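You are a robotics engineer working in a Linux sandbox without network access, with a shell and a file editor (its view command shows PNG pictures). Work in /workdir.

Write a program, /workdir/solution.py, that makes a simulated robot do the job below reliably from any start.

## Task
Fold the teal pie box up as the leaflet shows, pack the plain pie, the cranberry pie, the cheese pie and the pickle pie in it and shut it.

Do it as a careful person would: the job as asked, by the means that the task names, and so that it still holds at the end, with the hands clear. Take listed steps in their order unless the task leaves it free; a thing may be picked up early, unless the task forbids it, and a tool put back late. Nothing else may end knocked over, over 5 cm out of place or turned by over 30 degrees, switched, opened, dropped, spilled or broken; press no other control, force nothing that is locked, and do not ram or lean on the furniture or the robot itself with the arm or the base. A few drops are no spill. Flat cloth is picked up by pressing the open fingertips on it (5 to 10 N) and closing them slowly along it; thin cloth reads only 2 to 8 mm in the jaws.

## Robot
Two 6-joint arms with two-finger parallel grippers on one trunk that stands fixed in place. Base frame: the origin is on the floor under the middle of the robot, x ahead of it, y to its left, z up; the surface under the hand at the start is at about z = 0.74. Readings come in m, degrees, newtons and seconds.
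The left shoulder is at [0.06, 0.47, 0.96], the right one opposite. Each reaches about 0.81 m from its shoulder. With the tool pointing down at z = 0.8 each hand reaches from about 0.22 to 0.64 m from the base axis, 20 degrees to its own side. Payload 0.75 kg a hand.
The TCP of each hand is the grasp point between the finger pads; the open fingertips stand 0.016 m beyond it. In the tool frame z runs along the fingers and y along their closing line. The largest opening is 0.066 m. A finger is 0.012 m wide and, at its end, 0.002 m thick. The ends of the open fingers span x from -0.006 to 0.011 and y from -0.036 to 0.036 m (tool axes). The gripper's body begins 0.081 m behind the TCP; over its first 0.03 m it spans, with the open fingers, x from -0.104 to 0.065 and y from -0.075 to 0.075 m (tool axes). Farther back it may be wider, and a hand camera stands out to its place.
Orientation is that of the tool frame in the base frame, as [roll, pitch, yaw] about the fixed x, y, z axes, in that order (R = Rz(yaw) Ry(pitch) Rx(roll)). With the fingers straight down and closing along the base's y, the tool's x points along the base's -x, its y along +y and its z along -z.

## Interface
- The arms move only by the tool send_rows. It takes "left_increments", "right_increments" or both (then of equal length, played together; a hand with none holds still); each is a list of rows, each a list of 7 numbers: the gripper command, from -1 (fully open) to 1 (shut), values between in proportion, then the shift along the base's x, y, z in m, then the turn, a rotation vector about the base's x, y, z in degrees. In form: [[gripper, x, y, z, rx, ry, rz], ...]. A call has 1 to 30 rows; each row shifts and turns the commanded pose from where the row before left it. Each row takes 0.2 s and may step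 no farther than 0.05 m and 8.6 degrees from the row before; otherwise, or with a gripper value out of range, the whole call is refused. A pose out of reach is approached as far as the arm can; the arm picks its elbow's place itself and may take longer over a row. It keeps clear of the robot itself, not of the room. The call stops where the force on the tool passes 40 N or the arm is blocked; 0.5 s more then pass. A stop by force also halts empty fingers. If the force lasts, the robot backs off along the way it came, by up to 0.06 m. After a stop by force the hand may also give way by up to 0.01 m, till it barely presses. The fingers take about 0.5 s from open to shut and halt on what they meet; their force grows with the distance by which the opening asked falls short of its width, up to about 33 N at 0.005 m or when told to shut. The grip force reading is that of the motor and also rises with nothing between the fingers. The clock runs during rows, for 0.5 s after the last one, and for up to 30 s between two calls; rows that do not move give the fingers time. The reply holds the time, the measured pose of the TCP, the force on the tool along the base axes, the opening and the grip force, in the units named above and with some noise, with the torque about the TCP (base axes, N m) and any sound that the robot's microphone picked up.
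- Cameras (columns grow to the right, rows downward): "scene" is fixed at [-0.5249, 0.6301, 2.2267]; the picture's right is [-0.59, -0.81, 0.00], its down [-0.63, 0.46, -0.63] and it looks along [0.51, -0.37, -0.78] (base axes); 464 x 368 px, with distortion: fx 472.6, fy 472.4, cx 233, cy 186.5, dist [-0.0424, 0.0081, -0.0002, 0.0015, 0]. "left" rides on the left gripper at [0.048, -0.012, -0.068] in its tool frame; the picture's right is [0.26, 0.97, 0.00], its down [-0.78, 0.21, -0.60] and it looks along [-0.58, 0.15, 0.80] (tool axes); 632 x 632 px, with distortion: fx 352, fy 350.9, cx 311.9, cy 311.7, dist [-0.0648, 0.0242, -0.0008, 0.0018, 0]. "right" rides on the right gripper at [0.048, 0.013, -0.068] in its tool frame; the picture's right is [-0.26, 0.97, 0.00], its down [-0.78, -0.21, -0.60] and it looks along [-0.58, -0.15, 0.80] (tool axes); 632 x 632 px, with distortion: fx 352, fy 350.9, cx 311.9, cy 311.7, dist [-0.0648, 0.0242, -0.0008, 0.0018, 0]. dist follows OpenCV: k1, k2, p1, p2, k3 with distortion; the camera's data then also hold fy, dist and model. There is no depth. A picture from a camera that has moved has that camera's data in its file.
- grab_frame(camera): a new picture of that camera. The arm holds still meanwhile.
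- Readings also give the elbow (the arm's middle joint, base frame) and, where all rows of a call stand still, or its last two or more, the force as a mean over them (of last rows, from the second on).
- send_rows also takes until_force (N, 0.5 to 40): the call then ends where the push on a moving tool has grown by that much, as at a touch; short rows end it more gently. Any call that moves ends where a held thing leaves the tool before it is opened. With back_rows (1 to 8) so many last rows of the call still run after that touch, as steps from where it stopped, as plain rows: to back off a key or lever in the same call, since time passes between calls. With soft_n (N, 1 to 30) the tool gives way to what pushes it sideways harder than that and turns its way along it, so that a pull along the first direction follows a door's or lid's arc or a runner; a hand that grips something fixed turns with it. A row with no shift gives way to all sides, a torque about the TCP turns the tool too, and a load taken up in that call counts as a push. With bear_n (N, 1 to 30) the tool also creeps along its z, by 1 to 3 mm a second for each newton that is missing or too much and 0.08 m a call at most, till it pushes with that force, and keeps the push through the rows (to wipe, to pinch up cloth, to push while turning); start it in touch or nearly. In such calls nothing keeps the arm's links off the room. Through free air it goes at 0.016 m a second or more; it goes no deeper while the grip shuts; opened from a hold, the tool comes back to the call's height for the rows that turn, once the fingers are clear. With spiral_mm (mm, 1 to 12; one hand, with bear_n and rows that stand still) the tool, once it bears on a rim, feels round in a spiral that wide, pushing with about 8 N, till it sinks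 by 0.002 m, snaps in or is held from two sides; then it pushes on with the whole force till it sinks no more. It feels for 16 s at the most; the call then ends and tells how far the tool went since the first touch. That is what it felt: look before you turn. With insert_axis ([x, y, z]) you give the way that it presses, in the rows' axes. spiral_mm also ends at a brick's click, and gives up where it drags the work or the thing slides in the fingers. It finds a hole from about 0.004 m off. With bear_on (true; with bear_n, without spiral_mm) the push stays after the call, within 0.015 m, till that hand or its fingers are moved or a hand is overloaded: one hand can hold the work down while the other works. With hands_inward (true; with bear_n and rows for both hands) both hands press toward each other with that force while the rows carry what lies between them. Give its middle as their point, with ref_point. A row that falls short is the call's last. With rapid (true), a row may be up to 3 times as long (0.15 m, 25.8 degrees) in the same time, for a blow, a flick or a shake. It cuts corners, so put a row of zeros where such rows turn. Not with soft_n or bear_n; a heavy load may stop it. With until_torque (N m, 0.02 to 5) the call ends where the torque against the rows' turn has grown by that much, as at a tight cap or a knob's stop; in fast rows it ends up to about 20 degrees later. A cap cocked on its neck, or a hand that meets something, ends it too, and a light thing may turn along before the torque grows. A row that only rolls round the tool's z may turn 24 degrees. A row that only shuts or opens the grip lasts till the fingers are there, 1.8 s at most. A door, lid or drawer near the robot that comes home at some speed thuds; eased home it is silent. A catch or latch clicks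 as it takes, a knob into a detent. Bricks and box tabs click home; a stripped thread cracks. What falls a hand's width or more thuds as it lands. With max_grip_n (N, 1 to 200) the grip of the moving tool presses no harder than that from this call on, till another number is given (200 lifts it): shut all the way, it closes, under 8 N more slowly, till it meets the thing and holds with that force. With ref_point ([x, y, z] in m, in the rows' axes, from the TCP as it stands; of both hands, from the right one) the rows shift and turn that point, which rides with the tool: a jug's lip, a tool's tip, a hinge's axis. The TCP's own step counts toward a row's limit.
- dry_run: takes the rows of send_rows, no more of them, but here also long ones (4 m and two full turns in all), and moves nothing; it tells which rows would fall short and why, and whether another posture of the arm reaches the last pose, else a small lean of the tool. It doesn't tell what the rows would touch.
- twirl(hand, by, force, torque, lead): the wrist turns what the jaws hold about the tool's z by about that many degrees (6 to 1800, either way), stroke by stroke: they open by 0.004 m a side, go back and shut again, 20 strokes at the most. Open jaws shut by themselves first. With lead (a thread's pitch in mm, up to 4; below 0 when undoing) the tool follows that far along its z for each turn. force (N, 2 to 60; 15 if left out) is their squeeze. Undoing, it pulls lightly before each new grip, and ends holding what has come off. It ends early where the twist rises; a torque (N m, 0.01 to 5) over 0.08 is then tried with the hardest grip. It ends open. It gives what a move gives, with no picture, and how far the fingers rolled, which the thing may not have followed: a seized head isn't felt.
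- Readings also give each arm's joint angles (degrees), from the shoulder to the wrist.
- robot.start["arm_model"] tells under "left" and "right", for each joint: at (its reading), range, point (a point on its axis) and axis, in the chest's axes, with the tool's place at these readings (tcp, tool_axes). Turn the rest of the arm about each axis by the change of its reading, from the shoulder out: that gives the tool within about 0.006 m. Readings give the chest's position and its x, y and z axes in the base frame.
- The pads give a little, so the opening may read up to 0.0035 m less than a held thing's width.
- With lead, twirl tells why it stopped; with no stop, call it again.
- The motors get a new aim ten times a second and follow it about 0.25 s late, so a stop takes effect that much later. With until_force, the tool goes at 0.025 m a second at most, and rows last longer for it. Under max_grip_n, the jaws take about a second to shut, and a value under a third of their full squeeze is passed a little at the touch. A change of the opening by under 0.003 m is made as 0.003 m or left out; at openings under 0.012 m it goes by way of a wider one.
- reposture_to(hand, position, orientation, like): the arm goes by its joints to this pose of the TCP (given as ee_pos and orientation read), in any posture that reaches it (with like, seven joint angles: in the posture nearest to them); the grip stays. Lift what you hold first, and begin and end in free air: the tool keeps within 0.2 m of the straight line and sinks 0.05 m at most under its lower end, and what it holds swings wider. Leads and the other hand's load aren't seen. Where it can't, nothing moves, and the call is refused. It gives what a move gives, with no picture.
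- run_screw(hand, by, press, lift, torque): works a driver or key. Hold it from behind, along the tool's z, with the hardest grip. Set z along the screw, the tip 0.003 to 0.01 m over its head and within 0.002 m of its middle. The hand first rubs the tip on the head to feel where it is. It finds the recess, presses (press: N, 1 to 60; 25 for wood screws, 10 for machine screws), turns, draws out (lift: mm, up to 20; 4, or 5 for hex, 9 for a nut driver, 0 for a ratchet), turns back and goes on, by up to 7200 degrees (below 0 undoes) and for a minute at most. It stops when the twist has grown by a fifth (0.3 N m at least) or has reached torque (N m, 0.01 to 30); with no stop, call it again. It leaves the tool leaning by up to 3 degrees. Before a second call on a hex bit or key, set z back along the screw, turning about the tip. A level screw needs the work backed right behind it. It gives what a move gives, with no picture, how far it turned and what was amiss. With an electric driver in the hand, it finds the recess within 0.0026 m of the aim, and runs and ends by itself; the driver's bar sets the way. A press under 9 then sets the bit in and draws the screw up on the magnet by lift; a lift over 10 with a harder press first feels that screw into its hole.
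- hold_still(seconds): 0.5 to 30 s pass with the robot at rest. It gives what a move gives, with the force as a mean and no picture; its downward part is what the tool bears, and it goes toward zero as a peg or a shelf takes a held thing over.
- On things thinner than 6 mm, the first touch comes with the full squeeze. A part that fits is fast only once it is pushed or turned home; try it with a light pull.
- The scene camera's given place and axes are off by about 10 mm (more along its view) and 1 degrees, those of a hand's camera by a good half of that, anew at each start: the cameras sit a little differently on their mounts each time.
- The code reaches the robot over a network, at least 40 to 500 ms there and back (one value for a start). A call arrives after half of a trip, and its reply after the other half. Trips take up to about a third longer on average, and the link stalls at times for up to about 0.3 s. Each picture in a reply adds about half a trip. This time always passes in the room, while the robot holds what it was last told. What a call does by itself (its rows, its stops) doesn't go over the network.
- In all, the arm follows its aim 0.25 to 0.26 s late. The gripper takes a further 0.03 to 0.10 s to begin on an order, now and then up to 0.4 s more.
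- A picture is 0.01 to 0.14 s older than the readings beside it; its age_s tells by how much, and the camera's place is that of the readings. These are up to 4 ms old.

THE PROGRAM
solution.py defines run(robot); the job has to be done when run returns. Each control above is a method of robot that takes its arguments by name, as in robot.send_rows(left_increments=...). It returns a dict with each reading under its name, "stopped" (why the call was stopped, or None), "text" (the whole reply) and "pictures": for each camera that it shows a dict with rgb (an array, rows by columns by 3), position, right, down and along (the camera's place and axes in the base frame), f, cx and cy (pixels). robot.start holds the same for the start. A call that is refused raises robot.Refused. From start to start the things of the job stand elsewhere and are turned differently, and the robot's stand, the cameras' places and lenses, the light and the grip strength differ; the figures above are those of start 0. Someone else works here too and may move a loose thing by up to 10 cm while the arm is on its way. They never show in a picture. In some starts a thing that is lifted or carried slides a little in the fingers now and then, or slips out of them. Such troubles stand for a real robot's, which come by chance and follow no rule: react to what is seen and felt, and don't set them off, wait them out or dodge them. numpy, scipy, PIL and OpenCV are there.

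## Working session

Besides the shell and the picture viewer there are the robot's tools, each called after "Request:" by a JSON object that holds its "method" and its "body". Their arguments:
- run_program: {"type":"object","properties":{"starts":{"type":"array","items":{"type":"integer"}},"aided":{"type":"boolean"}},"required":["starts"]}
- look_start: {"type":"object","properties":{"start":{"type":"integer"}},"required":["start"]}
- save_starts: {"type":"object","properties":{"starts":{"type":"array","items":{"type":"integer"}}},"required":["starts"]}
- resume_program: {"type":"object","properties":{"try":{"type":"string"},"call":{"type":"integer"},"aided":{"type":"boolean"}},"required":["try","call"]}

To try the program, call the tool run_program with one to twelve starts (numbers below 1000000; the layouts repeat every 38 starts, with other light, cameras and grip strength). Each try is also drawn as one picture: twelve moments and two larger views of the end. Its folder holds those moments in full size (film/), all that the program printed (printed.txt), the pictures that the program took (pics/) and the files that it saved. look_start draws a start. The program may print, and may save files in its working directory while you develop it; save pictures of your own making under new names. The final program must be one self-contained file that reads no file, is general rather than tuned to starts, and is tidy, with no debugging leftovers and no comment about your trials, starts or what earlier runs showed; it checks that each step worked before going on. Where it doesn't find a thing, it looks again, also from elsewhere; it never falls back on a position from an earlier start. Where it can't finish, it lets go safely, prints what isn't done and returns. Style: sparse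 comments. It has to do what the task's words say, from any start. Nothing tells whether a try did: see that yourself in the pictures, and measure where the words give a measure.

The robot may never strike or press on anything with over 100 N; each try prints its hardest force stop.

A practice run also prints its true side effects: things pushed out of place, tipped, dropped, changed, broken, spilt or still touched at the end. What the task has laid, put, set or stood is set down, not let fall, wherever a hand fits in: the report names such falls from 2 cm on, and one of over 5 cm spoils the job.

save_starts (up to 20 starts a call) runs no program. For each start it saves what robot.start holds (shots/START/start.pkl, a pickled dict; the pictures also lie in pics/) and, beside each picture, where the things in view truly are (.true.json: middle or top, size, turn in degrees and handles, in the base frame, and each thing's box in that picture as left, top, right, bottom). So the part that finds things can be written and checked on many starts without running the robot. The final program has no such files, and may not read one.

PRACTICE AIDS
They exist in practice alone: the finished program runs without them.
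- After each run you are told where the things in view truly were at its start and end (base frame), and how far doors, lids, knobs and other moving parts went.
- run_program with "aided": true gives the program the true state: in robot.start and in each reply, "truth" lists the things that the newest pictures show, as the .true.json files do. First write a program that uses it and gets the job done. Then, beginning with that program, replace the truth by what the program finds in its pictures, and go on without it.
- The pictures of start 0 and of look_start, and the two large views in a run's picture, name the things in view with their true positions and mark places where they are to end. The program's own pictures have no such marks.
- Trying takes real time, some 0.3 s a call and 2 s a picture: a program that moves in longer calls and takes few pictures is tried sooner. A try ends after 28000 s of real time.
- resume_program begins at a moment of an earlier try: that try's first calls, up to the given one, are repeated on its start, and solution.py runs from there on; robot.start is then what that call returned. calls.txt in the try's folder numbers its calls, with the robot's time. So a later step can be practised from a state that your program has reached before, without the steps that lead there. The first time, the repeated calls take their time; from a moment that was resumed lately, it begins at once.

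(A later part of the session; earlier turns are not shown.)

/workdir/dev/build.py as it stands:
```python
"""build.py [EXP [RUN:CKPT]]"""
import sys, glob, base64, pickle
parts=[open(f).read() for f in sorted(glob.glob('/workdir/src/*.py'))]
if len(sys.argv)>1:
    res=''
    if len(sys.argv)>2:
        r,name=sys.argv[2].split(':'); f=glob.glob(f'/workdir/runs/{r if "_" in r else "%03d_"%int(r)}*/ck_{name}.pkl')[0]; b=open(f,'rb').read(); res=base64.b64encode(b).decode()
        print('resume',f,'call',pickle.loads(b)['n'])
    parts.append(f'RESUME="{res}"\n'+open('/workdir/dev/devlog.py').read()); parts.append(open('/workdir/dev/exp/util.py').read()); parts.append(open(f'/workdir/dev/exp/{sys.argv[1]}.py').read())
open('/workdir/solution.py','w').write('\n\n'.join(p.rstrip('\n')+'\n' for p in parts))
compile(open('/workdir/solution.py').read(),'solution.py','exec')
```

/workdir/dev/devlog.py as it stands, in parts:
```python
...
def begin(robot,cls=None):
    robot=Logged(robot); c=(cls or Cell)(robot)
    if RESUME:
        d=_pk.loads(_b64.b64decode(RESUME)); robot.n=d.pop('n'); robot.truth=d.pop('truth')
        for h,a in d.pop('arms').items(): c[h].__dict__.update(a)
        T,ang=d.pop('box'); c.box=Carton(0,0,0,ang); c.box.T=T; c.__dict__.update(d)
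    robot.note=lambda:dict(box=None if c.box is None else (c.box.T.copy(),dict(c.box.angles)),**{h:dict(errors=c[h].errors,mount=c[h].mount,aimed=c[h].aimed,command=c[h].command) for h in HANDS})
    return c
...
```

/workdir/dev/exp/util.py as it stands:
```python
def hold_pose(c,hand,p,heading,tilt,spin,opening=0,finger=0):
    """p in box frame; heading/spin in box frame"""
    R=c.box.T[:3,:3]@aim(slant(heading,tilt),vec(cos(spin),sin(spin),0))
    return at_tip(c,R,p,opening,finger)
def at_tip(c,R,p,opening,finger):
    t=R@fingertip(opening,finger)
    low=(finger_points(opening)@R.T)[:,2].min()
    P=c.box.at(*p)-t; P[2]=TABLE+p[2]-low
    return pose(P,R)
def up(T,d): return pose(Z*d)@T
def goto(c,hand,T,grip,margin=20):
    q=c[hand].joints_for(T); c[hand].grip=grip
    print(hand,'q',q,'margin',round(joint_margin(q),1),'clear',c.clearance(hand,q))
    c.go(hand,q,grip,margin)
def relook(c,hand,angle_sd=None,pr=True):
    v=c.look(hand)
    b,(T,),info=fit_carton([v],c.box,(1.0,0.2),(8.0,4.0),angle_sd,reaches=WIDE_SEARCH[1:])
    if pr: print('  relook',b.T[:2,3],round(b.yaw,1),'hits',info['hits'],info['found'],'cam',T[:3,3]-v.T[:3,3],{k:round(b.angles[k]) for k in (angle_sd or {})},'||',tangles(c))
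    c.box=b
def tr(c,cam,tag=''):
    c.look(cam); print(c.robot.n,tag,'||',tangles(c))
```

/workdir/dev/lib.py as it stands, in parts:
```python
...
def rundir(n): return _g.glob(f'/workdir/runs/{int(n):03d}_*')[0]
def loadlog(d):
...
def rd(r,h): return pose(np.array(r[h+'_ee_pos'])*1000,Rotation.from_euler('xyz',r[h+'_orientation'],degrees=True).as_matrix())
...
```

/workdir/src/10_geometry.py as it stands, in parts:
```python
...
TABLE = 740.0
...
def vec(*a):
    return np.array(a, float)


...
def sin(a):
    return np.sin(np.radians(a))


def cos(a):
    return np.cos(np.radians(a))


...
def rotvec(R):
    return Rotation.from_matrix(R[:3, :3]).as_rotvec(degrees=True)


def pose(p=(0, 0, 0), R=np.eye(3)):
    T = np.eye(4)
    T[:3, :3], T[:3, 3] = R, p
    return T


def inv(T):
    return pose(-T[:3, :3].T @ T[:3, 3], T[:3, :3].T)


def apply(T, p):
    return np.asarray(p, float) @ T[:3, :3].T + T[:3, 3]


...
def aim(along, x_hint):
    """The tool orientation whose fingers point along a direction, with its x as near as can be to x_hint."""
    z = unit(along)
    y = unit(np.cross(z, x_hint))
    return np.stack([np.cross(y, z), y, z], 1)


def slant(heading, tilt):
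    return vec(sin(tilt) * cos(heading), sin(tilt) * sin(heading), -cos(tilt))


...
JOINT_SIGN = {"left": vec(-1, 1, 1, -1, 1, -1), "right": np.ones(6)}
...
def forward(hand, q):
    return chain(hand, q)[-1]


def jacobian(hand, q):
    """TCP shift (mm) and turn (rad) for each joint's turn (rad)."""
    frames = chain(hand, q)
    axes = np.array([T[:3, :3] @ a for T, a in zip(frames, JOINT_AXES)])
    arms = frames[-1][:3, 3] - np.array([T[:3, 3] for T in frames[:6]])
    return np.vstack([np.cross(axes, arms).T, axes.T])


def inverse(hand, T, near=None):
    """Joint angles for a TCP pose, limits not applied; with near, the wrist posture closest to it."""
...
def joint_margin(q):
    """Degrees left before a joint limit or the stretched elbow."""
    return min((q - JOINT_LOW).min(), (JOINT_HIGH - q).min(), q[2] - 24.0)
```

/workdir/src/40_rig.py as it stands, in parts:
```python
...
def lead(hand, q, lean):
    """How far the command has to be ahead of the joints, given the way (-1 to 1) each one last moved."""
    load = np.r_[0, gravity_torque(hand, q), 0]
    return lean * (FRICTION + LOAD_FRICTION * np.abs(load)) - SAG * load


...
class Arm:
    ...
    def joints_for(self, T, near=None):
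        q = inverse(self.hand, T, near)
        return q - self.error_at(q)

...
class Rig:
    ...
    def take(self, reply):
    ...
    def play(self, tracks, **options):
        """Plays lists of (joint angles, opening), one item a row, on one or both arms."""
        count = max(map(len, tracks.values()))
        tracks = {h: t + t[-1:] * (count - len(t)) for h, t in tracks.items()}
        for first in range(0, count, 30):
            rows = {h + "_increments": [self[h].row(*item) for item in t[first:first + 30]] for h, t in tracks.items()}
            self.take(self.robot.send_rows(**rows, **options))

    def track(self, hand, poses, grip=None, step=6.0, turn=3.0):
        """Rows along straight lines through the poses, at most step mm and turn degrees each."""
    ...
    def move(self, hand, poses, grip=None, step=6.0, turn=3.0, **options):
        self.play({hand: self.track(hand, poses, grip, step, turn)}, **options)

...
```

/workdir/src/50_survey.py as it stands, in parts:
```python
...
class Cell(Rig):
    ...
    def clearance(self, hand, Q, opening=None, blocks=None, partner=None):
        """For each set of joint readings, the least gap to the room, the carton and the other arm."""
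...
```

View /workdir/view/m.png

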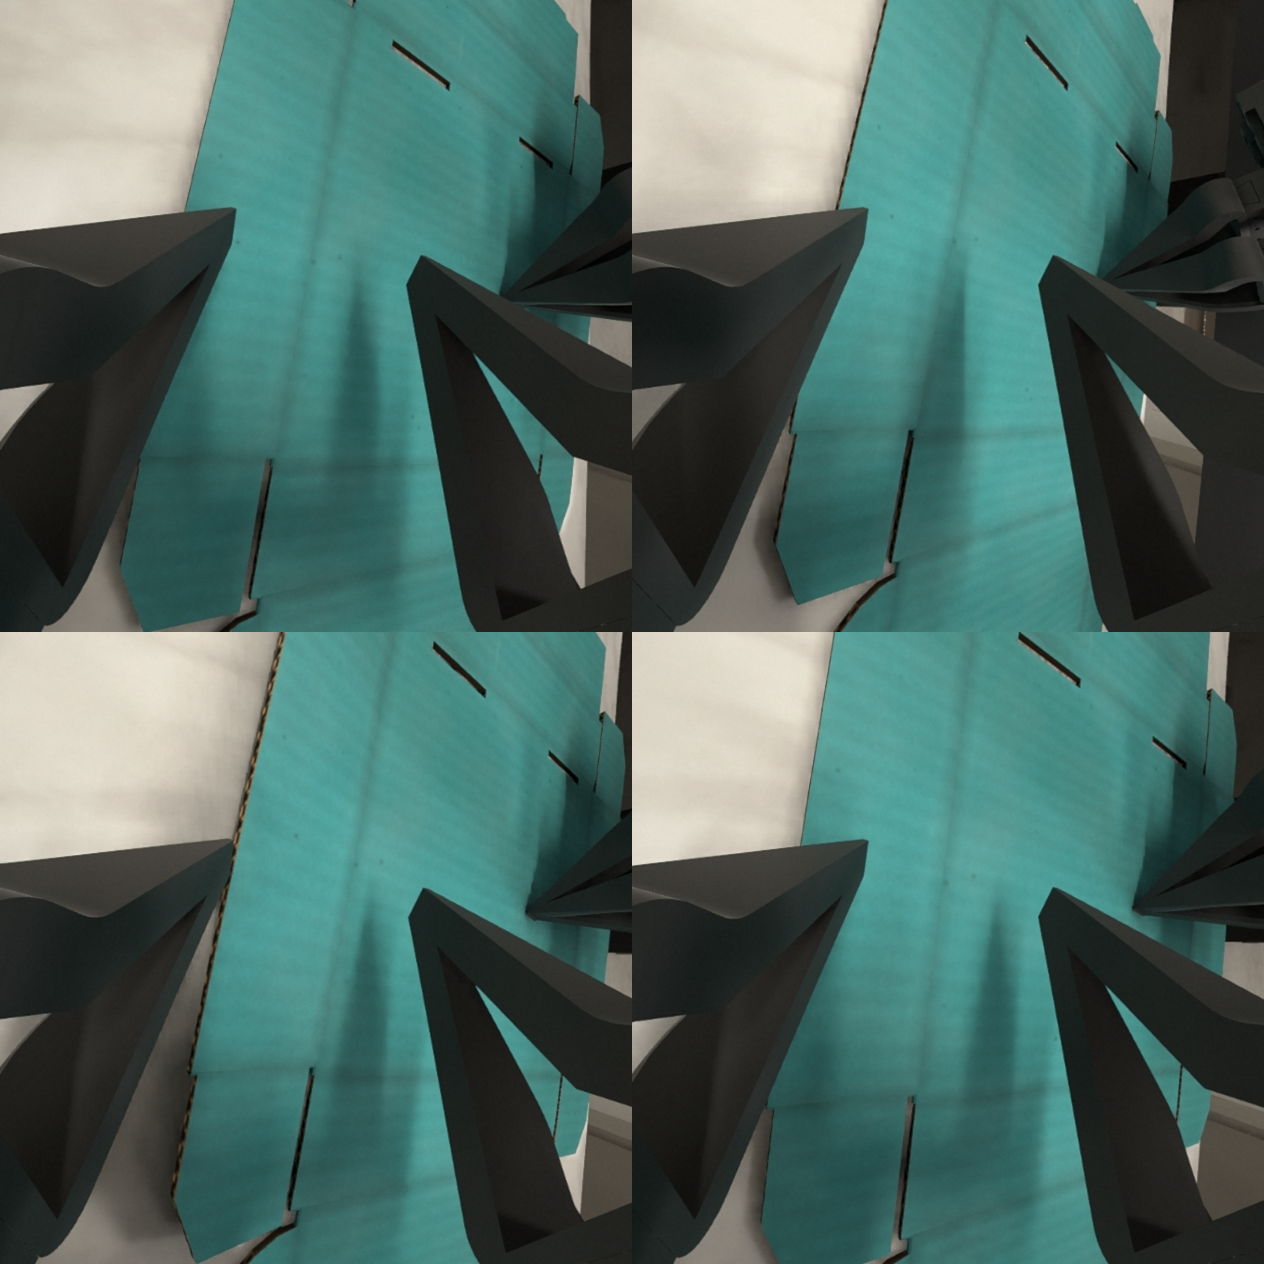

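```bash
cd /workdir && cat > dev/exp/e4.py <<'EOF'
def run(robot):
    c=begin(robot)
    rng=np.random.default_rng(0)
    for p,hd,tl,spin in (((290,-140),60,10,0),((330,-160),140,30,90),((270,-150),10,35,200),((380,-165),60,35,60)):
        R=aim(slant(hd,tl),vec(cos(spin),sin(spin),0))
        T=at_tip(c,R,apply(inv(c.box.T),vec(*p,TABLE)),0,0)
        q=c['right'].joints_for(T)
        if joint_margin(q)<0 or c.clearance('right',c['right'].joints_for(up(T,25)))[0]<10: print('skip',q); continue
        goto(c,'right',up(T,25),0,10)
        for d in ((0,0,-4),(0,0,-9),(0,0,-14),(0,0,-19),(0,0,-24),(4,0,-24),(8,0,-24),(0,0,-24),(-4,0,-24),(-8,0,-24),(0,0,-24),(0,4,-24),(0,8,-24),(0,0,-24),(0,-6,-24),(0,-12,-24),(0,-18,-24),(0,0,-24),(0,0,-14),(0,0,-4)):
            t=c.track('right',[pose(d)@T],step=4); c.play({'right':t+t[-1:]*3})
        c.move('right',[up(T,40)])
EOF
python3 dev/build.py e4 11:survey
```

```text
resume /workdir/runs/011_start27/ck_survey.pkl call 28
```

Request:
{"method": "resume_program", "body": {"try": "011_start27", "call": 28, "aided": true}}

```text
start 27: the program crashed; ended at 117 s after 20 calls; force stops 1, the hardest at 40 N; side effects: none; picture: runs/013_start27/film.png
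truly, at the start (base frame, m): teal pie box middle [0.365, 0.06, 0.741], turned -12.0 degrees; plain pie middle [0.466, -0.345, 0.76], turned 100.0 degrees; teal pie box inside top [0.366, 0.062, 0.743], turned -12.0 degrees; cranberry pie middle [0.45, -0.258, 0.76], turned 140.0 degrees; cheese pie middle [0.379, -0.36, 0.76], turned -180.0 degrees; pickle pie middle [0.363, -0.274, 0.76], turned -140.0 degrees; teal pie box left front ear middle [0.235, -0.032, 0.741], turned to -0.0 degrees (shut 90.0, open 0.0); teal pie box left side middle [0.258, 0.082, 0.741], turned to 0.0 degrees (shut 90.0, open 0.0); teal pie box front wall middle [0.342, -0.052, 0.741], turned to -0.0 degrees (shut 90.0, open 0.0); teal pie box wall top middle [0.337, -0.077, 0.741], turned to 0.0 degrees (shut 90.0, open 0.0); teal pie box inner wall middle [0.332, -0.102, 0.741], turned to 0.0 degrees (shut 90.0, open 0.0); pie tray middle [0.415, -0.309, 0.744], turned 100.0 degrees; teal pie box right front ear middle [0.449, -0.076, 0.741], turned to -0.0 degrees (shut 90.0, open 0.0); teal pie box left back ear middle [0.281, 0.194, 0.741], turned to 0.0 degrees (shut 90.0, open 0.0); teal pie box right side middle [0.472, 0.039, 0.741], turned to 0.0 degrees (shut 90.0, open 0.0); teal pie box back wall middle [0.388, 0.172, 0.741], turned to -0.0 degrees (shut 90.0, open 0.0)
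truly, at the end (base frame, m): teal pie box middle [0.365, 0.06, 0.741], turned -12.0 degrees; plain pie middle [0.466, -0.345, 0.76], turned 100.0 degrees; teal pie box inside top [0.366, 0.062, 0.743], turned -12.0 degrees; cranberry pie middle [0.45, -0.258, 0.76], turned 140.0 degrees; cheese pie middle [0.379, -0.36, 0.76], turned -180.0 degrees; pickle pie middle [0.363, -0.274, 0.76], turned -140.0 degrees; teal pie box inner wall middle [0.332, -0.102, 0.741], turned to 0.0 degrees (shut 90.0, open 0.0); teal pie box wall top middle [0.337, -0.077, 0.741], turned to 0.0 degrees (shut 90.0, open 0.0); teal pie box front wall middle [0.342, -0.052, 0.741], turned to -0.0 degrees (shut 90.0, open 0.0); teal pie box left front ear middle [0.235, -0.032, 0.741], turned to -0.0 degrees (shut 90.0, open 0.0); teal pie box right front ear middle [0.449, -0.076, 0.741], turned to -0.0 degrees (shut 90.0, open 0.0); pie tray middle [0.415, -0.309, 0.744], turned 100.0 degrees; teal pie box left side middle [0.258, 0.082, 0.741], turned to 0.0 degrees (shut 90.0, open 0.0); teal pie box right side middle [0.472, 0.039, 0.741], turned to 0.0 degrees (shut 90.0, open 0.0); teal pie box back wall middle [0.388, 0.172, 0.741], turned to -0.0 degrees (shut 90.0, open 0.0); teal pie box left back ear middle [0.281, 0.194, 0.741], turned to 0.0 degrees (shut 90.0, open 0.0)
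truly, parts that move: teal pie box left front ear turns from 90 (shut) to 0 (open) degrees: -0 at the start, -0 to -0 on the way, -0 at the end; teal pie box left side turns from 90 (shut) to 0 (open) degrees: 0 at the start, 0 to 0 on the way, 0 at the end; teal pie box front wall turns from 90 (shut) to 0 (open) degrees: -0 at the start, -0 to -0 on the way, -0 at the end; teal pie box wall top turns from 90 (shut) to 0 (open) degrees: 0 at the start, 0 to 0 on the way, 0 at the end; teal pie box inner wall turns from 90 (shut) to 0 (open) degrees: 0 at the start, 0 to 0 on the way, 0 at the end; teal pie box right front ear turns from 90 (shut) to 0 (open) degrees: -0 at the start, -0 to -0 on the way, -0 at the end; teal pie box left back ear turns from 90 (shut) to 0 (open) degrees: 0 at the start, 0 to 0 on the way, 0 at the end; teal pie box right side turns from 90 (shut) to 0 (open) degrees: 0 at the start, 0 to 0 on the way, 0 at the end
right q [  55.2   23.9  116.8    1.2   30.2 -125.8] margin 46.1 clear [12.7]
Traceback (most recent call last):
  File "solution.py", line 953, in run
    t=c.track('right',[pose(d)@T],step=4); c.play({'right':t+t[-1:]*3})
                                           ~~~~~~^^^^^^^^^^^^^^^^^^^^^^
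  File "solution.py", line 676, in play
    self.take(self.robot.send_rows(**rows, **options))
    ~~~~~~~~~^^^^^^^^^^^^^^^^^^^^^^^^^^^^^^^^^^^^^^^^^
  File "solution.py", line 668, in take
    raise Trouble(f"the move was stopped: {reply['stopped']}")
<run_path>.Trouble: the move was stopped: stopped in row 8 (right hand): the force on the tool passed its limit at 40 N (the readings are from after the stop); the commanded pose is now the measured one
```

```bash
cd /workdir && cat > dev/an7.py <<'EOF'
exec(open('/workdir/dev/lib.py').read())
L=loadlog(rundir(13)); h='right'
np.set_printoptions(precision=2)
D=[]
for e in L[1:]:
    r=e['reply']
    if 'right_mean force' not in r: print('--'); continue
    q=inverse(h,rd(r,h),np.delete(r[h+'_joint angles'],2)*JOINT_SIGN[h]); n=e['note'][h]
    d=n['command']-q-lead(h,q,0); F=np.array(r['right_mean force']); J=jacobian(h,q)
    tip=apply(forward(h,q),Z*16)
    if len(D)<42: print(e['n'],'tip',tip.round(1),'d',d,'F',F,'M',r['right_moment'],'tau',(J.T@np.r_[F/1000,r['right_moment']])[:5])
    D.append((q,d,F,r['right_moment']))
pickle.dump(D,open('/tmp/D.pkl','wb'))
EOF
python3 dev/an7.py
```

```text
--
--
31 tip [ 286.1 -141.4  739.8] d [ 0.19  1.38  0.07  0.26 -1.12 -0.25] F [ -6.18 -10.4   24.23] M [-0.26, 0.24, -0.01] tau [-0.33 -6.79  0.74 -0.03  1.99]
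32 tip [ 286.1 -141.4  739.8] d [ 0.18  2.23 -0.37  0.37 -1.68 -0.36] F [ -6.04 -10.67  24.84] M [-0.25, 0.25, 0.03] tau [-0.4  -7.    0.68 -0.08  1.98]
33 tip [ 286.1 -141.4  739.8] d [ 0.18  3.05 -0.69  0.44 -2.43 -0.44] F [ -6.21 -10.44  24.41] M [-0.23, 0.23, -0.02] tau [-0.34 -6.88  0.7  -0.02  1.95]
34 tip [ 286.1 -141.5  739.8] d [ 0.19  3.88 -0.78  0.5  -3.17 -0.5 ] F [ -6.4  -10.28  24.37] M [-0.2, 0.22, 0.04] tau [-0.18 -6.9   0.66 -0.04  1.92]
35 tip [ 286.1 -141.5  739.8] d [ 0.19  4.7  -0.86  0.58 -3.9  -0.58] F [ -5.97 -10.26  23.78] M [-0.22, 0.18, -0.06] tau [-0.42 -6.72  0.66 -0.02  1.88]
36 tip [ 286.  -141.4  739.8] d [-0.52  4.94 -1.43  0.29 -3.22 -0.34] F [ -9.61 -11.3   22.38] M [-0.07, 0.08, 0.01] tau [ 0.61 -5.75  2.07  0.13  2.33]
37 tip [ 286.1 -141.4  739.7] d [-0.9   5.12 -1.87 -0.01 -3.07 -0.18] F [-11.51 -12.    23.3 ] M [-0.01, 0.07, 0.05] tau [ 1.11 -5.83  2.57  0.21  2.6 ]
38 tip [ 286.  -141.5  739.9] d [ 0.08  3.38 -0.32  0.55 -3.51 -0.42] F [ 0.41 -0.19  5.42] M [-0.08, 0.1, -0.01] tau [-0.19 -2.04 -1.02 -0.   -0.07]
39 tip [ 285.9 -141.5  739.9] d [ 0.52  3.25 -0.02  0.65 -3.39 -0.54] F [2.95 1.04 4.53] M [-0.1, 0.1, -0.04] tau [-0.77 -2.17 -1.91 -0.11 -0.51]
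40 tip [ 285.9 -141.5  739.9] d [ 0.96  3.16  0.13  0.79 -3.05 -0.58] F [6.19 3.81 1.31] M [-0.06, 0.06, -0.04] tau [-1.2  -1.79 -3.13 -0.2  -1.27]
41 tip [ 285.9 -141.5  739.9] d [-0.25  4.85 -1.2   1.05 -3.03 -1.49] F [-4.06 -7.02 13.97] M [0.04, -0.04, -0.01] tau [-0.26 -3.94  0.67 -0.05  1.09]
42 tip [ 286.1 -141.4  739.9] d [ 0.29  5.05 -1.65  1.   -3.13 -1.2 ] F [ -5.86 -11.05  18.58] M [0.05, 0.1, -0.05] tau [-0.62 -4.81  1.72 -0.02  1.89]
43 tip [ 286.1 -141.4  739.9] d [ 0.58  5.21 -1.95  1.06 -3.52 -0.87] F [ -7.74 -16.25  23.57] M [-0.08, 0.03, -0.02] tau [-1.14 -5.63  3.13 -0.25  2.9 ]
44 tip [ 285.9 -141.5  739.9] d [-0.21  3.41 -0.4   0.89 -3.38 -0.92] F [1.28 1.31 2.64] M [-0.14, 0.05, 0.08] tau [-0.04 -1.27 -1.2  -0.11 -0.3 ]
45 tip [ 284.4 -144.7  739.9] d [-0.62  3.39 -0.27  0.99 -3.25 -1.21] F [ 2.77  5.59 -2.23] M [-0.04, -0.01, 0.07] tau [ 0.42 -0.36 -2.26  0.01 -1.11]
46 tip [ 283.4 -149.3  739.9] d [-0.85  3.41 -0.21  0.96 -3.23 -1.23] F [ 2.61  5.89 -0.95] M [-0.1, 0.07, 0.01] tau [ 0.49 -0.8  -2.5   0.11 -1.08]
47 tip [ 282.5 -155.   739.9] d [-1.    3.51 -0.3   1.09 -3.24 -1.42] F [ 2.15  6.1  -0.76] M [-0.04, 0.03, 0.06] tau [ 0.74 -0.93 -2.58  0.11 -1.13]
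48 tip [ 283.4 -152.1  740.8] d [ 0.65  5.65 -2.38  0.63 -4.06 -0.31] F [-12.53 -22.96  29.51] M [0.03, 0.03, -0.03] tau [-1.17 -6.12  5.69 -0.23  4.31]
```

```bash
cd /workdir && python3 - <<'EOF'
exec(open('/workdir/dev/lib.py').read())
L=loadlog(rundir(13))
for e in L[1:]:
    if e['n'] in (30,31,32,33,38,48):
        print(e['n'],[l for l in e['reply']['text'].splitlines() if not l.startswith(('left','chest','right_elbow','right joints','right_grip','right_finger'))]); print(np.array(e['kw']['right_increments'])[:,1:]*[1e3,1e3,1e3,1,1,1] if e['n']<34 else '')
EOF
cat runs/013*/calls.txt | tail -22 | cut -c1-250
```

```text
30 ['clock: 86.2', 'right_ee_pos: [0.2854, -0.1444, 0.7791]', 'right_orientation: [-172.4, -4.4, -0.4]', 'right_force: [-0.5, -2.0, 1.1]', 'right_moment: [0.06, -0.05, 0.04]', 'right_joint angles: [54.9, 24.1, 0.0, 116.9, 1.5, 30.3, -126.3]']
[[-10.22   6.41 -10.89  -0.57  -0.42   5.55]
 [ -6.3    3.56  -6.51  -0.33  -0.25   3.33]
 [ -3.19   1.7   -3.25  -0.16  -0.13   1.67]
 [ -1.07   0.55  -1.08  -0.05  -0.04   0.56]]
31 ['clock: 89.0', 'right_ee_pos: [0.2848, -0.1435, 0.7556]', 'right_orientation: [-172.4, -4.5, -0.3]', 'right_force: [-6.5, -10.7, 24.7]', 'right_mean force: [-6.18, -10.4, 24.23]', 'right_moment: [-0.26, 0.24, -0.01]', 'right_joint angles: [55.2, 27.7, 0.0, 117.0, 1.3, 26.4, -126.0]']
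[[-0.01  0.   -3.66  0.    0.    0.  ]
 [-0.02 -0.   -3.65  0.    0.    0.  ]
 [-0.02 -0.   -3.65  0.    0.    0.  ]
 [-0.02 -0.   -3.65  0.    0.    0.  ]
 [-0.02 -0.   -3.65  0.    0.    0.  ]
 [ 0.09  0.16 -3.56  0.02 -0.01  0.  ]
 [ 0.34  0.52 -3.35  0.07 -0.04  0.  ]
 [ 0.6   0.89 -3.15  0.12 -0.08  0.  ]
 [ 0.    0.    0.    0.    0.    0.  ]
 [ 0.    0.    0.    0.    0.    0.  ]
 [ 0.    0.    0.    0.    0.    0.  ]]
32 ['clock: 90.7', 'right_ee_pos: [0.2848, -0.1435, 0.7556]', 'right_orientation: [-172.3, -4.6, -0.3]', 'right_force: [-6.0, -10.5, 24.9]', 'right_mean force: [-6.04, -10.67, 24.84]', 'right_moment: [-0.25, 0.25, 0.03]', 'right_joint angles: [55.2, 27.7, 0.0, 117.0, 1.3, 26.4, -126.0]']
[[ 0.56  0.82 -2.07  0.11 -0.07  0.  ]
 [ 0.68  1.   -1.97  0.13 -0.09  0.  ]
 [ 0.    0.    0.    0.    0.    0.  ]
 [ 0.    0.    0.    0.    0.    0.  ]
 [ 0.    0.    0.    0.    0.    0.  ]]
33 ['clock: 92.3', 'right_ee_pos: [0.2848, -0.1435, 0.7556]', 'right_orientation: [-172.3, -4.6, -0.3]', 'right_force: [-5.6, -10.0, 24.5]', 'right_mean force: [-6.21, -10.44, 24.41]', 'right_moment: [-0.23, 0.23, -0.02]', 'right_joint angles: [55.2, 27.7, 0.0, 117.0, 1.3, 26.3, -126.0]']
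[[ 0.79  1.16 -1.89  0.15 -0.1   0.  ]
 [ 0.38  0.57 -2.23  0.07 -0.05  0.  ]
 [ 0.    0.    0.    0.    0.    0.  ]
 [ 0.    0.    0.    0.    0.    0.  ]
 [ 0.    0.    0.    0.    0.    0.  ]]
38 ['clock: 100.3', 'right_ee_pos: [0.2846, -0.1437, 0.7557]', 'right_orientation: [-172.2, -4.9, -0.1]', 'right_force: [0.7, 0.3, 4.1]', 'right_mean force: [0.41, -0.19, 5.42]', 'right_moment: [-0.08, 0.1, -0.01]', 'right_joint angles: [55.3, 27.6, 0.0, 117.3, 0.9, 25.9, -125.8]']

48 ['clock: 117.4', 'right_ee_pos: [0.2822, -0.154, 0.7566]', 'right_orientation: [-173.3, -4.2, -0.4]', 'right_force: [0.1, 0.5, 0.4]', 'right_mean force: [-12.53, -22.96, 29.51]', 'right_moment: [0.03, 0.03, -0.03]', 'right_joint angles: [54.7, 26.8, 0.0, 118.6, 0.8, 26.8, -125.8]', 'stops so far: 1, the hardest at 40 N', 'stopped in row 8 (right hand): the force on the tool passed its limit at 40 N (the readings are from after the stop); the commanded pose is now the measured one']

27 76.2 s send_rows
28 78.1 s send_rows
29 84.8 s send_rows
30 86.2 s send_rows
31 89.0 s send_rows
32 90.7 s send_rows
33 92.3 s send_rows
34 93.9 s send_rows
35 95.6 s send_rows
36 97.0 s send_rows
37 98.5 s send_rows
38 100.3 s send_rows
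39 102.0 s send_rows
40 103.6 s send_rows
41 105.3 s send_rows
42 106.9 s send_rows
43 108.3 s send_rows
44 110.2 s send_rows
45 111.9 s send_rows
46 113.5 s send_rows
47 115.2 s send_rows
48 117.4 s send_rows
```

```bash
cd /workdir && python3 - <<'EOF'
exec(open('/workdir/dev/lib.py').read())
for n,ks in ((13,range(30,49)),(12,(30,31,35)),(11,(31,32,33,34))):
  L=loadlog(rundir(n))
  for e in L[1:]:
    if e['n'] in ks:
        T=forward('right',e['note']['right']['command']); R=rd(e['reply'],'right')
        print(n,e['n'],'cmd',T[:3,3],'read',R[:3,3],'diff',T[:3,3]-R[:3,3],'rot',rotvec(T@inv(R)),'F',e['reply']['right_force'])
EOF
```

```text
13 30 cmd [ 284.91 -140.66  782.17] read [ 285.4 -144.4  779.1] diff [-0.49  3.74  3.07] rot [ 0.61 -0.45  0.27] F [-0.5, -2.0, 1.1]
13 31 cmd [ 285.86 -139.08  753.83] read [ 284.8 -143.5  755.6] diff [ 1.06  4.42 -1.77] rot [ 0.82 -0.45  0.2 ] F [-6.5, -10.7, 24.7]
13 32 cmd [ 287.1  -137.26  749.79] read [ 284.8 -143.5  755.6] diff [ 2.3   6.24 -5.81] rot [ 0.95 -0.51  0.19] F [-6.0, -10.5, 24.9]
13 33 cmd [ 288.27 -135.53  745.67] read [ 284.8 -143.5  755.6] diff [ 3.47  7.97 -9.93] rot [ 1.18 -0.66  0.2 ] F [-5.6, -10.0, 24.5]
13 34 cmd [ 288.23 -135.54  740.57] read [ 284.8 -143.6  755.6] diff [  3.43   8.06 -15.03] rot [ 1.17 -0.65  0.2 ] F [-6.1, -10.3, 24.6]
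13 35 cmd [ 288.2  -135.56  735.47] read [ 284.8 -143.6  755.6] diff [  3.4    8.04 -20.13] rot [ 1.17 -0.64  0.2 ] F [-5.8, -9.4, 24.2]
13 36 cmd [ 293.29 -137.71  735.32] read [ 284.8 -143.6  755.6] diff [  8.49   5.89 -20.28] rot [ 0.8  -0.54 -0.5 ] F [-9.8, -11.0, 22.1]
13 37 cmd [ 297.34 -137.72  735.38] read [ 284.9 -143.6  755.5] diff [ 12.44   5.88 -20.12] rot [ 0.81 -0.74 -0.8 ] F [-12.2, -10.6, 22.5]
13 38 cmd [ 288.24 -136.43  742.81] read [ 284.6 -143.7  755.7] diff [  3.64   7.27 -12.89] rot [ 1.51 -0.82 -0.02] F [0.7, 0.3, 4.1]
13 39 cmd [ 284.18 -136.43  742.68] read [ 284.5 -143.7  755.7] diff [ -0.32   7.27 -13.02] rot [ 1.3  -0.62  0.47] F [2.6, 2.3, 3.7]
13 40 cmd [ 280.12 -136.44  742.56] read [ 284.4 -143.8  755.7] diff [ -4.28   7.36 -13.14] rot [ 1.01 -0.31  0.84] F [6.7, 3.6, 1.5]
13 41 cmd [ 289.25 -137.69  735.26] read [ 284.5 -143.7  755.7] diff [  4.75   6.01 -20.44] rot [ 0.7  -0.14  0.29] F [-4.1, -6.3, 14.0]
13 42 cmd [ 287.94 -132.78  735.34] read [ 284.7 -143.5  755.7] diff [  3.24  10.72 -20.36] rot [ 1.01 -0.28  0.61] F [-4.7, -11.3, 18.2]
13 43 cmd [ 287.94 -128.74  735.44] read [ 284.8 -143.3  755.7] diff [  3.14  14.56 -20.26] rot [ 1.51 -0.5   0.54] F [-7.6, -16.8, 23.0]
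13 44 cmd [ 289.56 -137.31  742.82] read [ 284.5 -143.7  755.7] diff [  5.06   6.39 -12.88] rot [ 1.49 -0.71 -0.11] F [1.7, 1.8, 2.1]
13 45 cmd [ 289.53 -143.4   742.53] read [ 283.  -147.   755.7] diff [  6.53   3.6  -13.17] rot [ 1.28 -0.59 -0.32] F [2.8, 5.1, -2.6]
13 46 cmd [ 289.5  -149.49  742.25] read [ 282.  -151.6  755.7] diff [  7.5    2.11 -13.45] rot [ 1.16 -0.57 -0.53] F [2.6, 6.1, -2.2]
13 47 cmd [ 289.47 -155.58  741.98] read [ 281.1 -157.3  755.7] diff [  8.37   1.72 -13.72] rot [ 1.14 -0.56 -0.62] F [2.9, 6.0, -0.4]
13 48 cmd [ 287.94 -136.81  735.26] read [ 282.2 -154.   756.6] diff [  5.74  17.19 -21.34] rot [ 1.8  -0.97  0.37] F [0.1, 0.5, 0.4]
12 30 cmd [333.69  80.23 794.08] read [332.   74.2 785.6] diff [1.69 6.03 8.48] rot [ 1.14 -0.53  0.01] F [-2.4, -6.2, 1.1]
12 31 cmd [333.87  80.77 748.65] read [335.3  81.4 758.4] diff [-1.43 -0.63 -9.75] rot [-0.16  0.17  0.15] F [-6.7, -13.2, 19.1]
12 35 cmd [333.87  80.77 748.65] read [335.4  84.1 758.5] diff [-1.53 -3.33 -9.85] rot [-0.53  0.35 -0.07] F [-4.0, -7.3, 16.1]
11 31 cmd [333.43  79.94 773.43] read [332.3  72.8 764.2] diff [1.13 7.14 9.23] rot [ 1.38 -0.69  0.33] F [-3.3, -6.6, 2.9]
11 32 cmd [333.44  79.99 768.38] read [332.5  73.5 760. ] diff [0.94 6.49 8.38] rot [ 1.21 -0.55  0.32] F [-2.5, -3.1, 2.5]
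11 33 cmd [333.46  80.05 763.32] read [332.5  74.5 758.2] diff [0.96 5.55 5.12] rot [ 1.01 -0.5   0.21] F [-3.2, -7.0, 6.1]
11 34 cmd [333.47  80.1  758.27] read [333.5  75.9 758. ] diff [-0.03  4.2   0.27] rot [ 0.54 -0.29  0.28] F [-3.9, -7.9, 10.2]
```

```bash
cd /workdir && cat > dev/exp/e4.py <<'EOF'
def run(robot):
    c=begin(robot)
    def raw(d,n=1,**kw):
        r=c.robot.send_rows(right_increments=[[1,d[0]/1000,d[1]/1000,d[2]/1000,0,0,0]]*n+[[1,0,0,0,0,0,0]]*2,**kw)
        print(d,n,np.array(r['right_ee_pos'])*1000,r['right_mean force'],r['stopped'] or '')
        return r
    for p,hd,tl,spin in (((290,-140),60,10,0),((390,-150),50,5,60)):
        R=aim(slant(hd,tl),vec(cos(spin),sin(spin),0))
        T=at_tip(c,R,apply(inv(c.box.T),vec(*p,TABLE)),0,0)
        goto(c,'right',up(T,25),0,10); c.move('right',[up(T,6)])
        for k in range(10): raw((0,0,-2.5))
        for k in range(6): raw((0,0,5))
        r=raw((0,0,5),5); c.take(r); a=c['right']; a.aimed=a.joints; a.lean=vec(0,-1,0,0,0,0); a.command=a.joints+lead('right',a.joints,a.lean)
EOF
python3 dev/build.py e4 11:survey
```

```text
resume /workdir/runs/011_start27/ck_survey.pkl call 28
```

Request:
{"method": "resume_program", "body": {"try": "011_start27", "call": 28}}

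```text
start 27: the program ran to its end; ended at 146 s after 40 calls; force stops 1, the hardest at 41 N; side effects: none; picture: runs/014_start27/film.png
truly, at the start (base frame, m): teal pie box middle [0.365, 0.06, 0.741], turned -12.0 degrees; plain pie middle [0.466, -0.345, 0.76], turned 100.0 degrees; teal pie box inside top [0.366, 0.062, 0.743], turned -12.0 degrees; cranberry pie middle [0.45, -0.258, 0.76], turned 140.0 degrees; cheese pie middle [0.379, -0.36, 0.76], turned -180.0 degrees; pickle pie middle [0.363, -0.274, 0.76], turned -140.0 degrees; teal pie box left front ear middle [0.235, -0.032, 0.741], turned to -0.0 degrees (shut 90.0, open 0.0); teal pie box left side middle [0.258, 0.082, 0.741], turned to 0.0 degrees (shut 90.0, open 0.0); teal pie box front wall middle [0.342, -0.052, 0.741], turned to -0.0 degrees (shut 90.0, open 0.0); teal pie box wall top middle [0.337, -0.077, 0.741], turned to 0.0 degrees (shut 90.0, open 0.0); teal pie box inner wall middle [0.332, -0.102, 0.741], turned to 0.0 degrees (shut 90.0, open 0.0); pie tray middle [0.415, -0.309, 0.744], turned 100.0 degrees; teal pie box right front ear middle [0.449, -0.076, 0.741], turned to -0.0 degrees (shut 90.0, open 0.0); teal pie box left back ear middle [0.281, 0.194, 0.741], turned to 0.0 degrees (shut 90.0, open 0.0); teal pie box right side middle [0.472, 0.039, 0.741], turned to 0.0 degrees (shut 90.0, open 0.0); teal pie box back wall middle [0.388, 0.172, 0.741], turned to -0.0 degrees (shut 90.0, open 0.0)
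truly, at the end (base frame, m): teal pie box middle [0.365, 0.06, 0.741], turned -12.0 degrees; teal pie box inside top [0.366, 0.062, 0.743], turned -12.0 degrees; cranberry pie middle [0.45, -0.258, 0.76], turned 140.0 degrees; pickle pie middle [0.363, -0.274, 0.76], turned -140.0 degrees; teal pie box inner wall middle [0.332, -0.102, 0.741], turned to 0.0 degrees (shut 90.0, open 0.0); teal pie box wall top middle [0.337, -0.077, 0.741], turned to 0.0 degrees (shut 90.0, open 0.0); teal pie box right front ear middle [0.449, -0.076, 0.741], turned to -0.0 degrees (shut 90.0, open 0.0); teal pie box front wall middle [0.342, -0.052, 0.741], turned to -0.0 degrees (shut 90.0, open 0.0); pie tray middle [0.415, -0.309, 0.744], turned 100.0 degrees; teal pie box left front ear middle [0.235, -0.032, 0.741], turned to -0.0 degrees (shut 90.0, open 0.0); teal pie box right side middle [0.472, 0.039, 0.741], turned to 0.0 degrees (shut 90.0, open 0.0); teal pie box left side middle [0.258, 0.082, 0.741], turned to 0.0 degrees (shut 90.0, open 0.0); teal pie box right back ear middle [0.495, 0.15, 0.741], turned to 0.0 degrees (shut 90.0, open 0.0); teal pie box back wall middle [0.388, 0.172, 0.741], turned to -0.0 degrees (shut 90.0, open 0.0); teal pie box left back ear middle [0.281, 0.194, 0.741], turned to 0.0 degrees (shut 90.0, open 0.0); teal pie box lid flap middle [0.431, 0.382, 0.741], turned to 0.0 degrees (shut 90.0, open 0.0)
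truly, parts that move: teal pie box left front ear turns from 90 (shut) to 0 (open) degrees: -0 at the start, -0 to -0 on the way, -0 at the end; teal pie box left side turns from 90 (shut) to 0 (open) degrees: 0 at the start, 0 to 0 on the way, 0 at the end; teal pie box front wall turns from 90 (shut) to 0 (open) degrees: -0 at the start, -0 to -0 on the way, -0 at the end; teal pie box wall top turns from 90 (shut) to 0 (open) degrees: 0 at the start, 0 to 0 on the way, 0 at the end; teal pie box inner wall turns from 90 (shut) to 0 (open) degrees: 0 at the start, 0 to 0 on the way, 0 at the end; teal pie box right front ear turns from 90 (shut) to 0 (open) degrees: -0 at the start, -0 to -0 on the way, -0 at the end; teal pie box left back ear turns from 90 (shut) to 0 (open) degrees: 0 at the start, 0 to 0 on the way, 0 at the end; teal pie box right side turns from 90 (shut) to 0 (open) degrees: 0 at the start, 0 to 0 on the way, 0 at the end
right q [  55.2   23.9  116.8    1.2   30.2 -125.8] margin 46.1 clear [12.7]
(0, 0, -2.5) 1 [ 284.9 -142.2  758.9] [1.01, 0.96, 2.13] 
(0, 0, -2.5) 1 [ 284.5 -142.8  755.7] [-0.54, -1.52, 5.65] 
(0, 0, -2.5) 1 [ 284.5 -142.8  755.6] [-2.36, -4.97, 15.28] 
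(0, 0, -2.5) 1 [ 284.6 -142.8  755.6] [-3.62, -6.52, 19.55] 
(0, 0, -2.5) 1 [ 284.6 -142.8  755.6] [-3.59, -6.47, 20.62] 
(0, 0, -2.5) 1 [ 284.5 -142.8  755.6] [-3.96, -6.41, 20.21] 
(0, 0, -2.5) 1 [ 284.5 -142.8  755.6] [-3.97, -6.17, 19.28] 
(0, 0, -2.5) 1 [ 284.5 -142.8  755.6] [-3.66, -6.36, 19.5] 
(0, 0, -2.5) 1 [ 284.5 -142.8  755.6] [-3.76, -6.38, 19.04] 
(0, 0, -2.5) 1 [ 284.5 -142.8  755.6] [-3.7, -6.24, 18.72] 
(0, 0, 5) 1 [ 284.4 -142.9  755.7] [-1.15, -0.68, 8.7] 
(0, 0, 5) 1 [ 283.2 -144.6  755.9] [1.81, 2.21, -0.86] 
(0, 0, 5) 1 [ 282.1 -146.4  756.9] [2.06, 2.71, -4.03] 
(0, 0, 5) 1 [ 282.1 -146.6  762.3] [2.12, 2.7, -3.5] 
(0, 0, 5) 1 [ 281.2 -147.   766.9] [1.02, 1.62, -3.82] 
(0, 0, 5) 1 [ 281.7 -147.1  772.2] [1.13, 1.62, -3.87] 
(0, 0, 5) 5 [ 280.4 -149.   795.3] [0.15, -0.47, -3.56] 
right q [ 43.9  33.4  97.8   0.2  44.7 163.4] margin 11.6 clear [25.]
(0, 0, -2.5) 1 [ 387.5 -152.7  760. ] [0.15, 0.3, 2.01] 
(0, 0, -2.5) 1 [ 387.5 -153.1  758.6] [0.32, 0.43, 1.98] 
(0, 0, -2.5) 1 [ 387.3 -153.1  755.8] [0.28, 0.33, 2.34] 
(0, 0, -2.5) 1 [ 387.4 -153.1  755.7] [-1.86, -1.83, 9.35] 
(0, 0, -2.5) 1 [ 387.4 -153.1  755.7] [-3.48, -4.14, 15.26] 
(0, 0, -2.5) 1 [ 387.5 -153.1  755.6] [-6.62, -6.53, 20.98] 
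(0, 0, -2.5) 1 [ 387.6 -153.   755.6] [-8.06, -8.01, 25.34] 
(0, 0, -2.5) 1 [ 387.6 -153.   755.5] [-10.19, -10.26, 29.94] 
(0, 0, -2.5) 1 [ 389.  -153.6  755.9] [-13.0, -13.17, 34.59] stopped in row 3 (right hand): the force on the tool passed its limit at 41 N (the readings are from after the stop); the commanded pose is now the measured one
(0, 0, -2.5) 1 [ 389.1 -153.4  755.8] [-0.86, -0.6, 1.43] 
(0, 0, 5) 1 [ 388.  -154.2  755.8] [-0.48, 0.23, -0.84] 
(0, 0, 5) 1 [ 386.4 -155.4  755.8] [1.74, 1.25, -2.72] 
(0, 0, 5) 1 [ 386.4 -155.8  759.8] [2.14, 2.23, -4.08] 
(0, 0, 5) 1 [ 385.7 -156.4  763.8] [1.29, 0.96, -3.69] 
(0, 0, 5) 1 [ 385.3 -156.6  768.4] [0.32, 0.34, -3.92] 
(0, 0, 5) 1 [ 385.4 -156.8  773.8] [0.72, 0.36, -3.57] 
(0, 0, 5) 5 [ 385.1 -156.9  797.6] [0.41, 0.2, -3.16]
```

```bash
cd /workdir && python3 - <<'EOF'
exec(open('/workdir/dev/lib.py').read())
h='right'
np.set_printoptions(precision=2)
for n in (14,):
  L=loadlog(rundir(n)); cmd=None
  for e in L[1:]:
    r=e['reply']
    if 'right_mean force' not in r: cmd=forward(h,e['note'][h]['command']); continue
    for w in e['kw']['right_increments']: cmd=pose(np.array(w[1:4])*1000)@cmd
    q=inverse(h,rd(r,h),np.delete(r[h+'_joint angles'],2)*JOINT_SIGN[h])
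    d=inverse(h,cmd,q)-q-lead(h,q,0); F=np.array(r['right_mean force']); J=jacobian(h,q); M=np.cross(forward(h,q)[:3,2]*0.016,F)
    if e['n'] in (32,33,34,35,52,53,54,55,56,57,58): print(e['n'],'d',d,'tau',(J.T@np.r_[F/1000,M]),r['right_moment'],M)
EOF
cat > dev/exp/e5.py <<'EOF'
def run(robot):
    c=begin(robot); h='right'
    def probe(A,d,n=28,g=-1):
        T=forward(h,c[h].command)
        mid=pose((330,A[1,3],900),A[:3,:3])
        rows=[[g,*(mid[:3,3]-T[:3,3])/1000,*rotvec(mid@inv(T))],[g,*(A[:3,3]-mid[:3,3])/1000,0,0,0]]+[[g,*(vec(*d)/1000),0,0,0]]*n
        r=c.robot.dry_run(right_increments=[[float(v) for v in w] for w in rows]); return r
    for spin in (180,0,90):
      for y in (-150,0):
        for z in (756,800,850):
            r=probe(pose((300,y,z),aim(-Z,vec(cos(spin),sin(spin),0))),(-6,0,0)); print(spin,y,z,r['text'][:420])
    print(r.keys())
EOF
python3 dev/build.py e5 11:survey
```

```text
32 d [ 0.02  0.68  0.33  0.48 -0.1  -0.46] tau [-0.12 -1.15 -1.07 -0.02 -0.36  0.  ] [-0.05, 0.06, -0.02] [ 0.02 -0.02 -0.  ]
33 d [ 0.05  0.57  0.39  0.38 -0.33 -0.37] tau [-0.17 -1.91 -0.46 -0.04  0.14  0.  ] [-0.07, 0.11, -0.05] [-0.01  0.   -0.  ]
34 d [ 0.01  0.96  0.33  0.59 -0.61 -0.6 ] tau [-0.35 -4.91 -0.67 -0.08  0.64 -0.  ] [-0.16, 0.2, -0.01] [-0.05  0.02 -0.  ]
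35 d [ 0.05  1.38  0.27  0.47 -0.88 -0.45] tau [-0.28 -6.17 -0.65 -0.06  0.92  0.  ] [-0.21, 0.18, -0.01] [-0.06  0.03 -0.  ]
52 d [-0.16  0.74  0.69 -0.45 -0.38  0.39] tau [ 0.05 -0.99 -0.6   0.02 -0.1   0.  ] [-0.02, 0.11, -0.02] [ 0.01 -0.    0.  ]
53 d [-0.13  0.92  0.61 -0.46 -0.49  0.43] tau [ 0.04 -1.02 -0.68  0.02 -0.14 -0.  ] [-0.04, 0.1, -0.04] [ 0.01 -0.01  0.  ]
54 d [-0.15  0.9   0.57 -0.45 -0.43  0.31] tau [ 0.02 -1.16 -0.72  0.01 -0.13 -0.  ] [-0.05, 0.12, -0.05] [ 0.01 -0.01  0.  ]
55 d [-0.14  1.21  0.58 -0.45 -0.75  0.32] tau [-0.01 -3.7  -1.04  0.    0.42  0.  ] [-0.11, 0.16, -0.06] [-0.02  0.02  0.  ]
56 d [-0.14  1.54  0.57 -0.45 -1.07  0.31] tau [-0.25 -5.79 -1.22 -0.07  0.92  0.  ] [-0.17, 0.16, 0.0] [-0.05  0.04 -0.  ]
57 d [-0.13  1.85  0.57 -0.45 -1.38  0.32] tau [-0.04 -7.54 -0.87 -0.    1.67  0.  ] [-0.17, 0.21, -0.03] [-0.09  0.09  0.  ]
58 d [-0.12  2.21  0.5  -0.49 -1.57  0.37] tau [-0.07 -9.08 -1.   -0.01  2.04 -0.  ] [-0.25, 0.28, 0.01] [-0.1   0.11  0.  ]
resume /workdir/runs/011_start27/ck_survey.pkl call 28
```

Request:
{"method": "resume_program", "body": {"try": "011_start27", "call": 28}}

```text
start 27: the program ran to its end; ended at 81 s after 18 calls; force stops 0; side effects: none; picture: runs/015_start27/film.png
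truly, at the start (base frame, m): teal pie box middle [0.365, 0.06, 0.741], turned -12.0 degrees; plain pie middle [0.466, -0.345, 0.76], turned 100.0 degrees; teal pie box inside top [0.366, 0.062, 0.743], turned -12.0 degrees; cranberry pie middle [0.45, -0.258, 0.76], turned 140.0 degrees; cheese pie middle [0.379, -0.36, 0.76], turned -180.0 degrees; pickle pie middle [0.363, -0.274, 0.76], turned -140.0 degrees; teal pie box left front ear middle [0.235, -0.032, 0.741], turned to -0.0 degrees (shut 90.0, open 0.0); teal pie box left side middle [0.258, 0.082, 0.741], turned to 0.0 degrees (shut 90.0, open 0.0); teal pie box front wall middle [0.342, -0.052, 0.741], turned to -0.0 degrees (shut 90.0, open 0.0); teal pie box wall top middle [0.337, -0.077, 0.741], turned to 0.0 degrees (shut 90.0, open 0.0); teal pie box inner wall middle [0.332, -0.102, 0.741], turned to 0.0 degrees (shut 90.0, open 0.0); pie tray middle [0.415, -0.309, 0.744], turned 100.0 degrees; teal pie box right front ear middle [0.449, -0.076, 0.741], turned to -0.0 degrees (shut 90.0, open 0.0); teal pie box left back ear middle [0.281, 0.194, 0.741], turned to 0.0 degrees (shut 90.0, open 0.0); teal pie box right side middle [0.472, 0.039, 0.741], turned to 0.0 degrees (shut 90.0, open 0.0); teal pie box back wall middle [0.388, 0.172, 0.741], turned to -0.0 degrees (shut 90.0, open 0.0)
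truly, at the end (base frame, m): teal pie box middle [0.365, 0.06, 0.741], turned -12.0 degrees; plain pie middle [0.466, -0.345, 0.76], turned 100.0 degrees; teal pie box inside top [0.366, 0.062, 0.743], turned -12.0 degrees; cranberry pie middle [0.45, -0.258, 0.76], turned 140.0 degrees; cheese pie middle [0.379, -0.36, 0.76], turned -180.0 degrees; pickle pie middle [0.363, -0.274, 0.76], turned -140.0 degrees; teal pie box lid flap middle [0.431, 0.382, 0.741], turned to 0.0 degrees (shut 90.0, open 0.0); pie tray middle [0.415, -0.309, 0.744], turned 100.0 degrees; teal pie box left lid wing middle [0.313, 0.302, 0.741], turned to 0.0 degrees (shut 90.0, open 0.0); teal pie box lid middle [0.41, 0.279, 0.741], turned to 0.0 degrees (shut 90.0, open 0.0)
truly, parts that move: teal pie box left front ear turns from 90 (shut) to 0 (open) degrees: -0 at the start, -0 to -0 on the way, -0 at the end; teal pie box left side turns from 90 (shut) to 0 (open) degrees: 0 at the start, 0 to 0 on the way, 0 at the end; teal pie box front wall turns from 90 (shut) to 0 (open) degrees: -0 at the start, -0 to -0 on the way, -0 at the end; teal pie box wall top turns from 90 (shut) to 0 (open) degrees: 0 at the start, 0 to 0 on the way, 0 at the end; teal pie box inner wall turns from 90 (shut) to 0 (open) degrees: 0 at the start, 0 to 0 on the way, 0 at the end; teal pie box right front ear turns from 90 (shut) to 0 (open) degrees: -0 at the start, -0 to -0 on the way, -0 at the end; teal pie box left back ear turns from 90 (shut) to 0 (open) degrees: 0 at the start, 0 to 0 on the way, 0 at the end; teal pie box right side turns from 90 (shut) to 0 (open) degrees: 0 at the start, 0 to 0 on the way, 0 at the end
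6 at its end (1 is at the shoulder); short by 0.107 m and 51.0 degrees; no clear posture reaches the last pose from here)
0 0 756 right hand would fall short: row 1, 2, 3, 4, 5, 6, 7, 8, 9, 10, 11, 12, 13, 14, 15, 16, 17, 18, 19, 20, 21, 22, 23, 24, 25, 26, 27, 28, 29, 30 (row 1: joint 6 at its end (1 is at the shoulder); short by 0.168 m and 59.0 degrees; no clear posture reaches the last pose from here)
0 0 800 right hand would fall short: row 1, 2, 3, 4, 5, 6, 7, 8, 9, 10, 11, 12, 13, 14, 15, 16, 17, 18, 19, 20, 21, 22, 23, 24, 25, 26, 27, 28, 29, 30 (row 1: joint 6 at its end (1 is at the shoulder); short by 0.168 m and 59.0 degrees; no clear posture reaches the last pose from here)
0 0 850 right hand would fall short: row 1, 2, 3, 4, 5, 6, 7, 8, 9, 10, 11, 12, 13, 14, 15, 16, 17, 18, 19, 20, 21, 22, 23, 24, 25, 26, 27, 28, 29, 30 (row 1: joint 6 at its end (1 is at the shoulder); short by 0.168 m and 59.0 degrees; no clear posture reaches the last pose from here)
90 -150 756 right hand would fall short: row 11, 12, 13, 14, 15, 16, 17, 18, 19, 20, 21, 22, 23, 24, 25, 26, 27, 28, 29, 30 (row 11: the arm would meet the robot's body; short by 0.008 m and 0.0 degrees; no clear posture reaches the last pose from here)
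90 -150 800 right hand would fall short: row 14, 15, 16, 17, 18, 19, 20, 21, 22, 23, 24, 25, 26, 27, 28, 29, 30 (row 14: the arm would meet the robot's body; short by 0.007 m and 0.0 degrees; no clear posture reaches the last pose from here)
90 -150 850 right hand would fall short: row 17, 18, 19, 20, 21, 22, 23, 24, 25, 26, 27, 28, 29, 30 (row 17: the arm would meet the robot's body; short by 0.004 m and 0.0 degrees; no clear posture reaches the last pose from here)
90 0 756 right hand would fall short: row 11, 12, 13, 14, 15, 16, 17, 18, 19, 20, 21, 22, 23, 24, 25, 26, 27, 28, 29, 30 (row 11: the arm would meet the robot's body; short by 0.008 m and 0.0 degrees; no clear posture reaches the last pose from here)
90 0 800 right hand would fall short: row 14, 15, 16, 17, 18, 19, 20, 21, 22, 23, 24, 25, 26, 27, 28, 29, 30 (row 14: the arm would meet the robot's body; short by 0.007 m and 0.0 degrees; no clear posture reaches the last pose from here)
90 0 850 right hand would fall short: row 17, 18, 19, 20, 21, 22, 23, 24, 25, 26, 27, 28, 29, 30 (row 17: the arm would meet the robot's body; short by 0.004 m and 0.0 degrees; no clear posture reaches the last pose from here)
dict_keys(['stopped', 'text', 'right hand would fall short', 'pictures'])
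```

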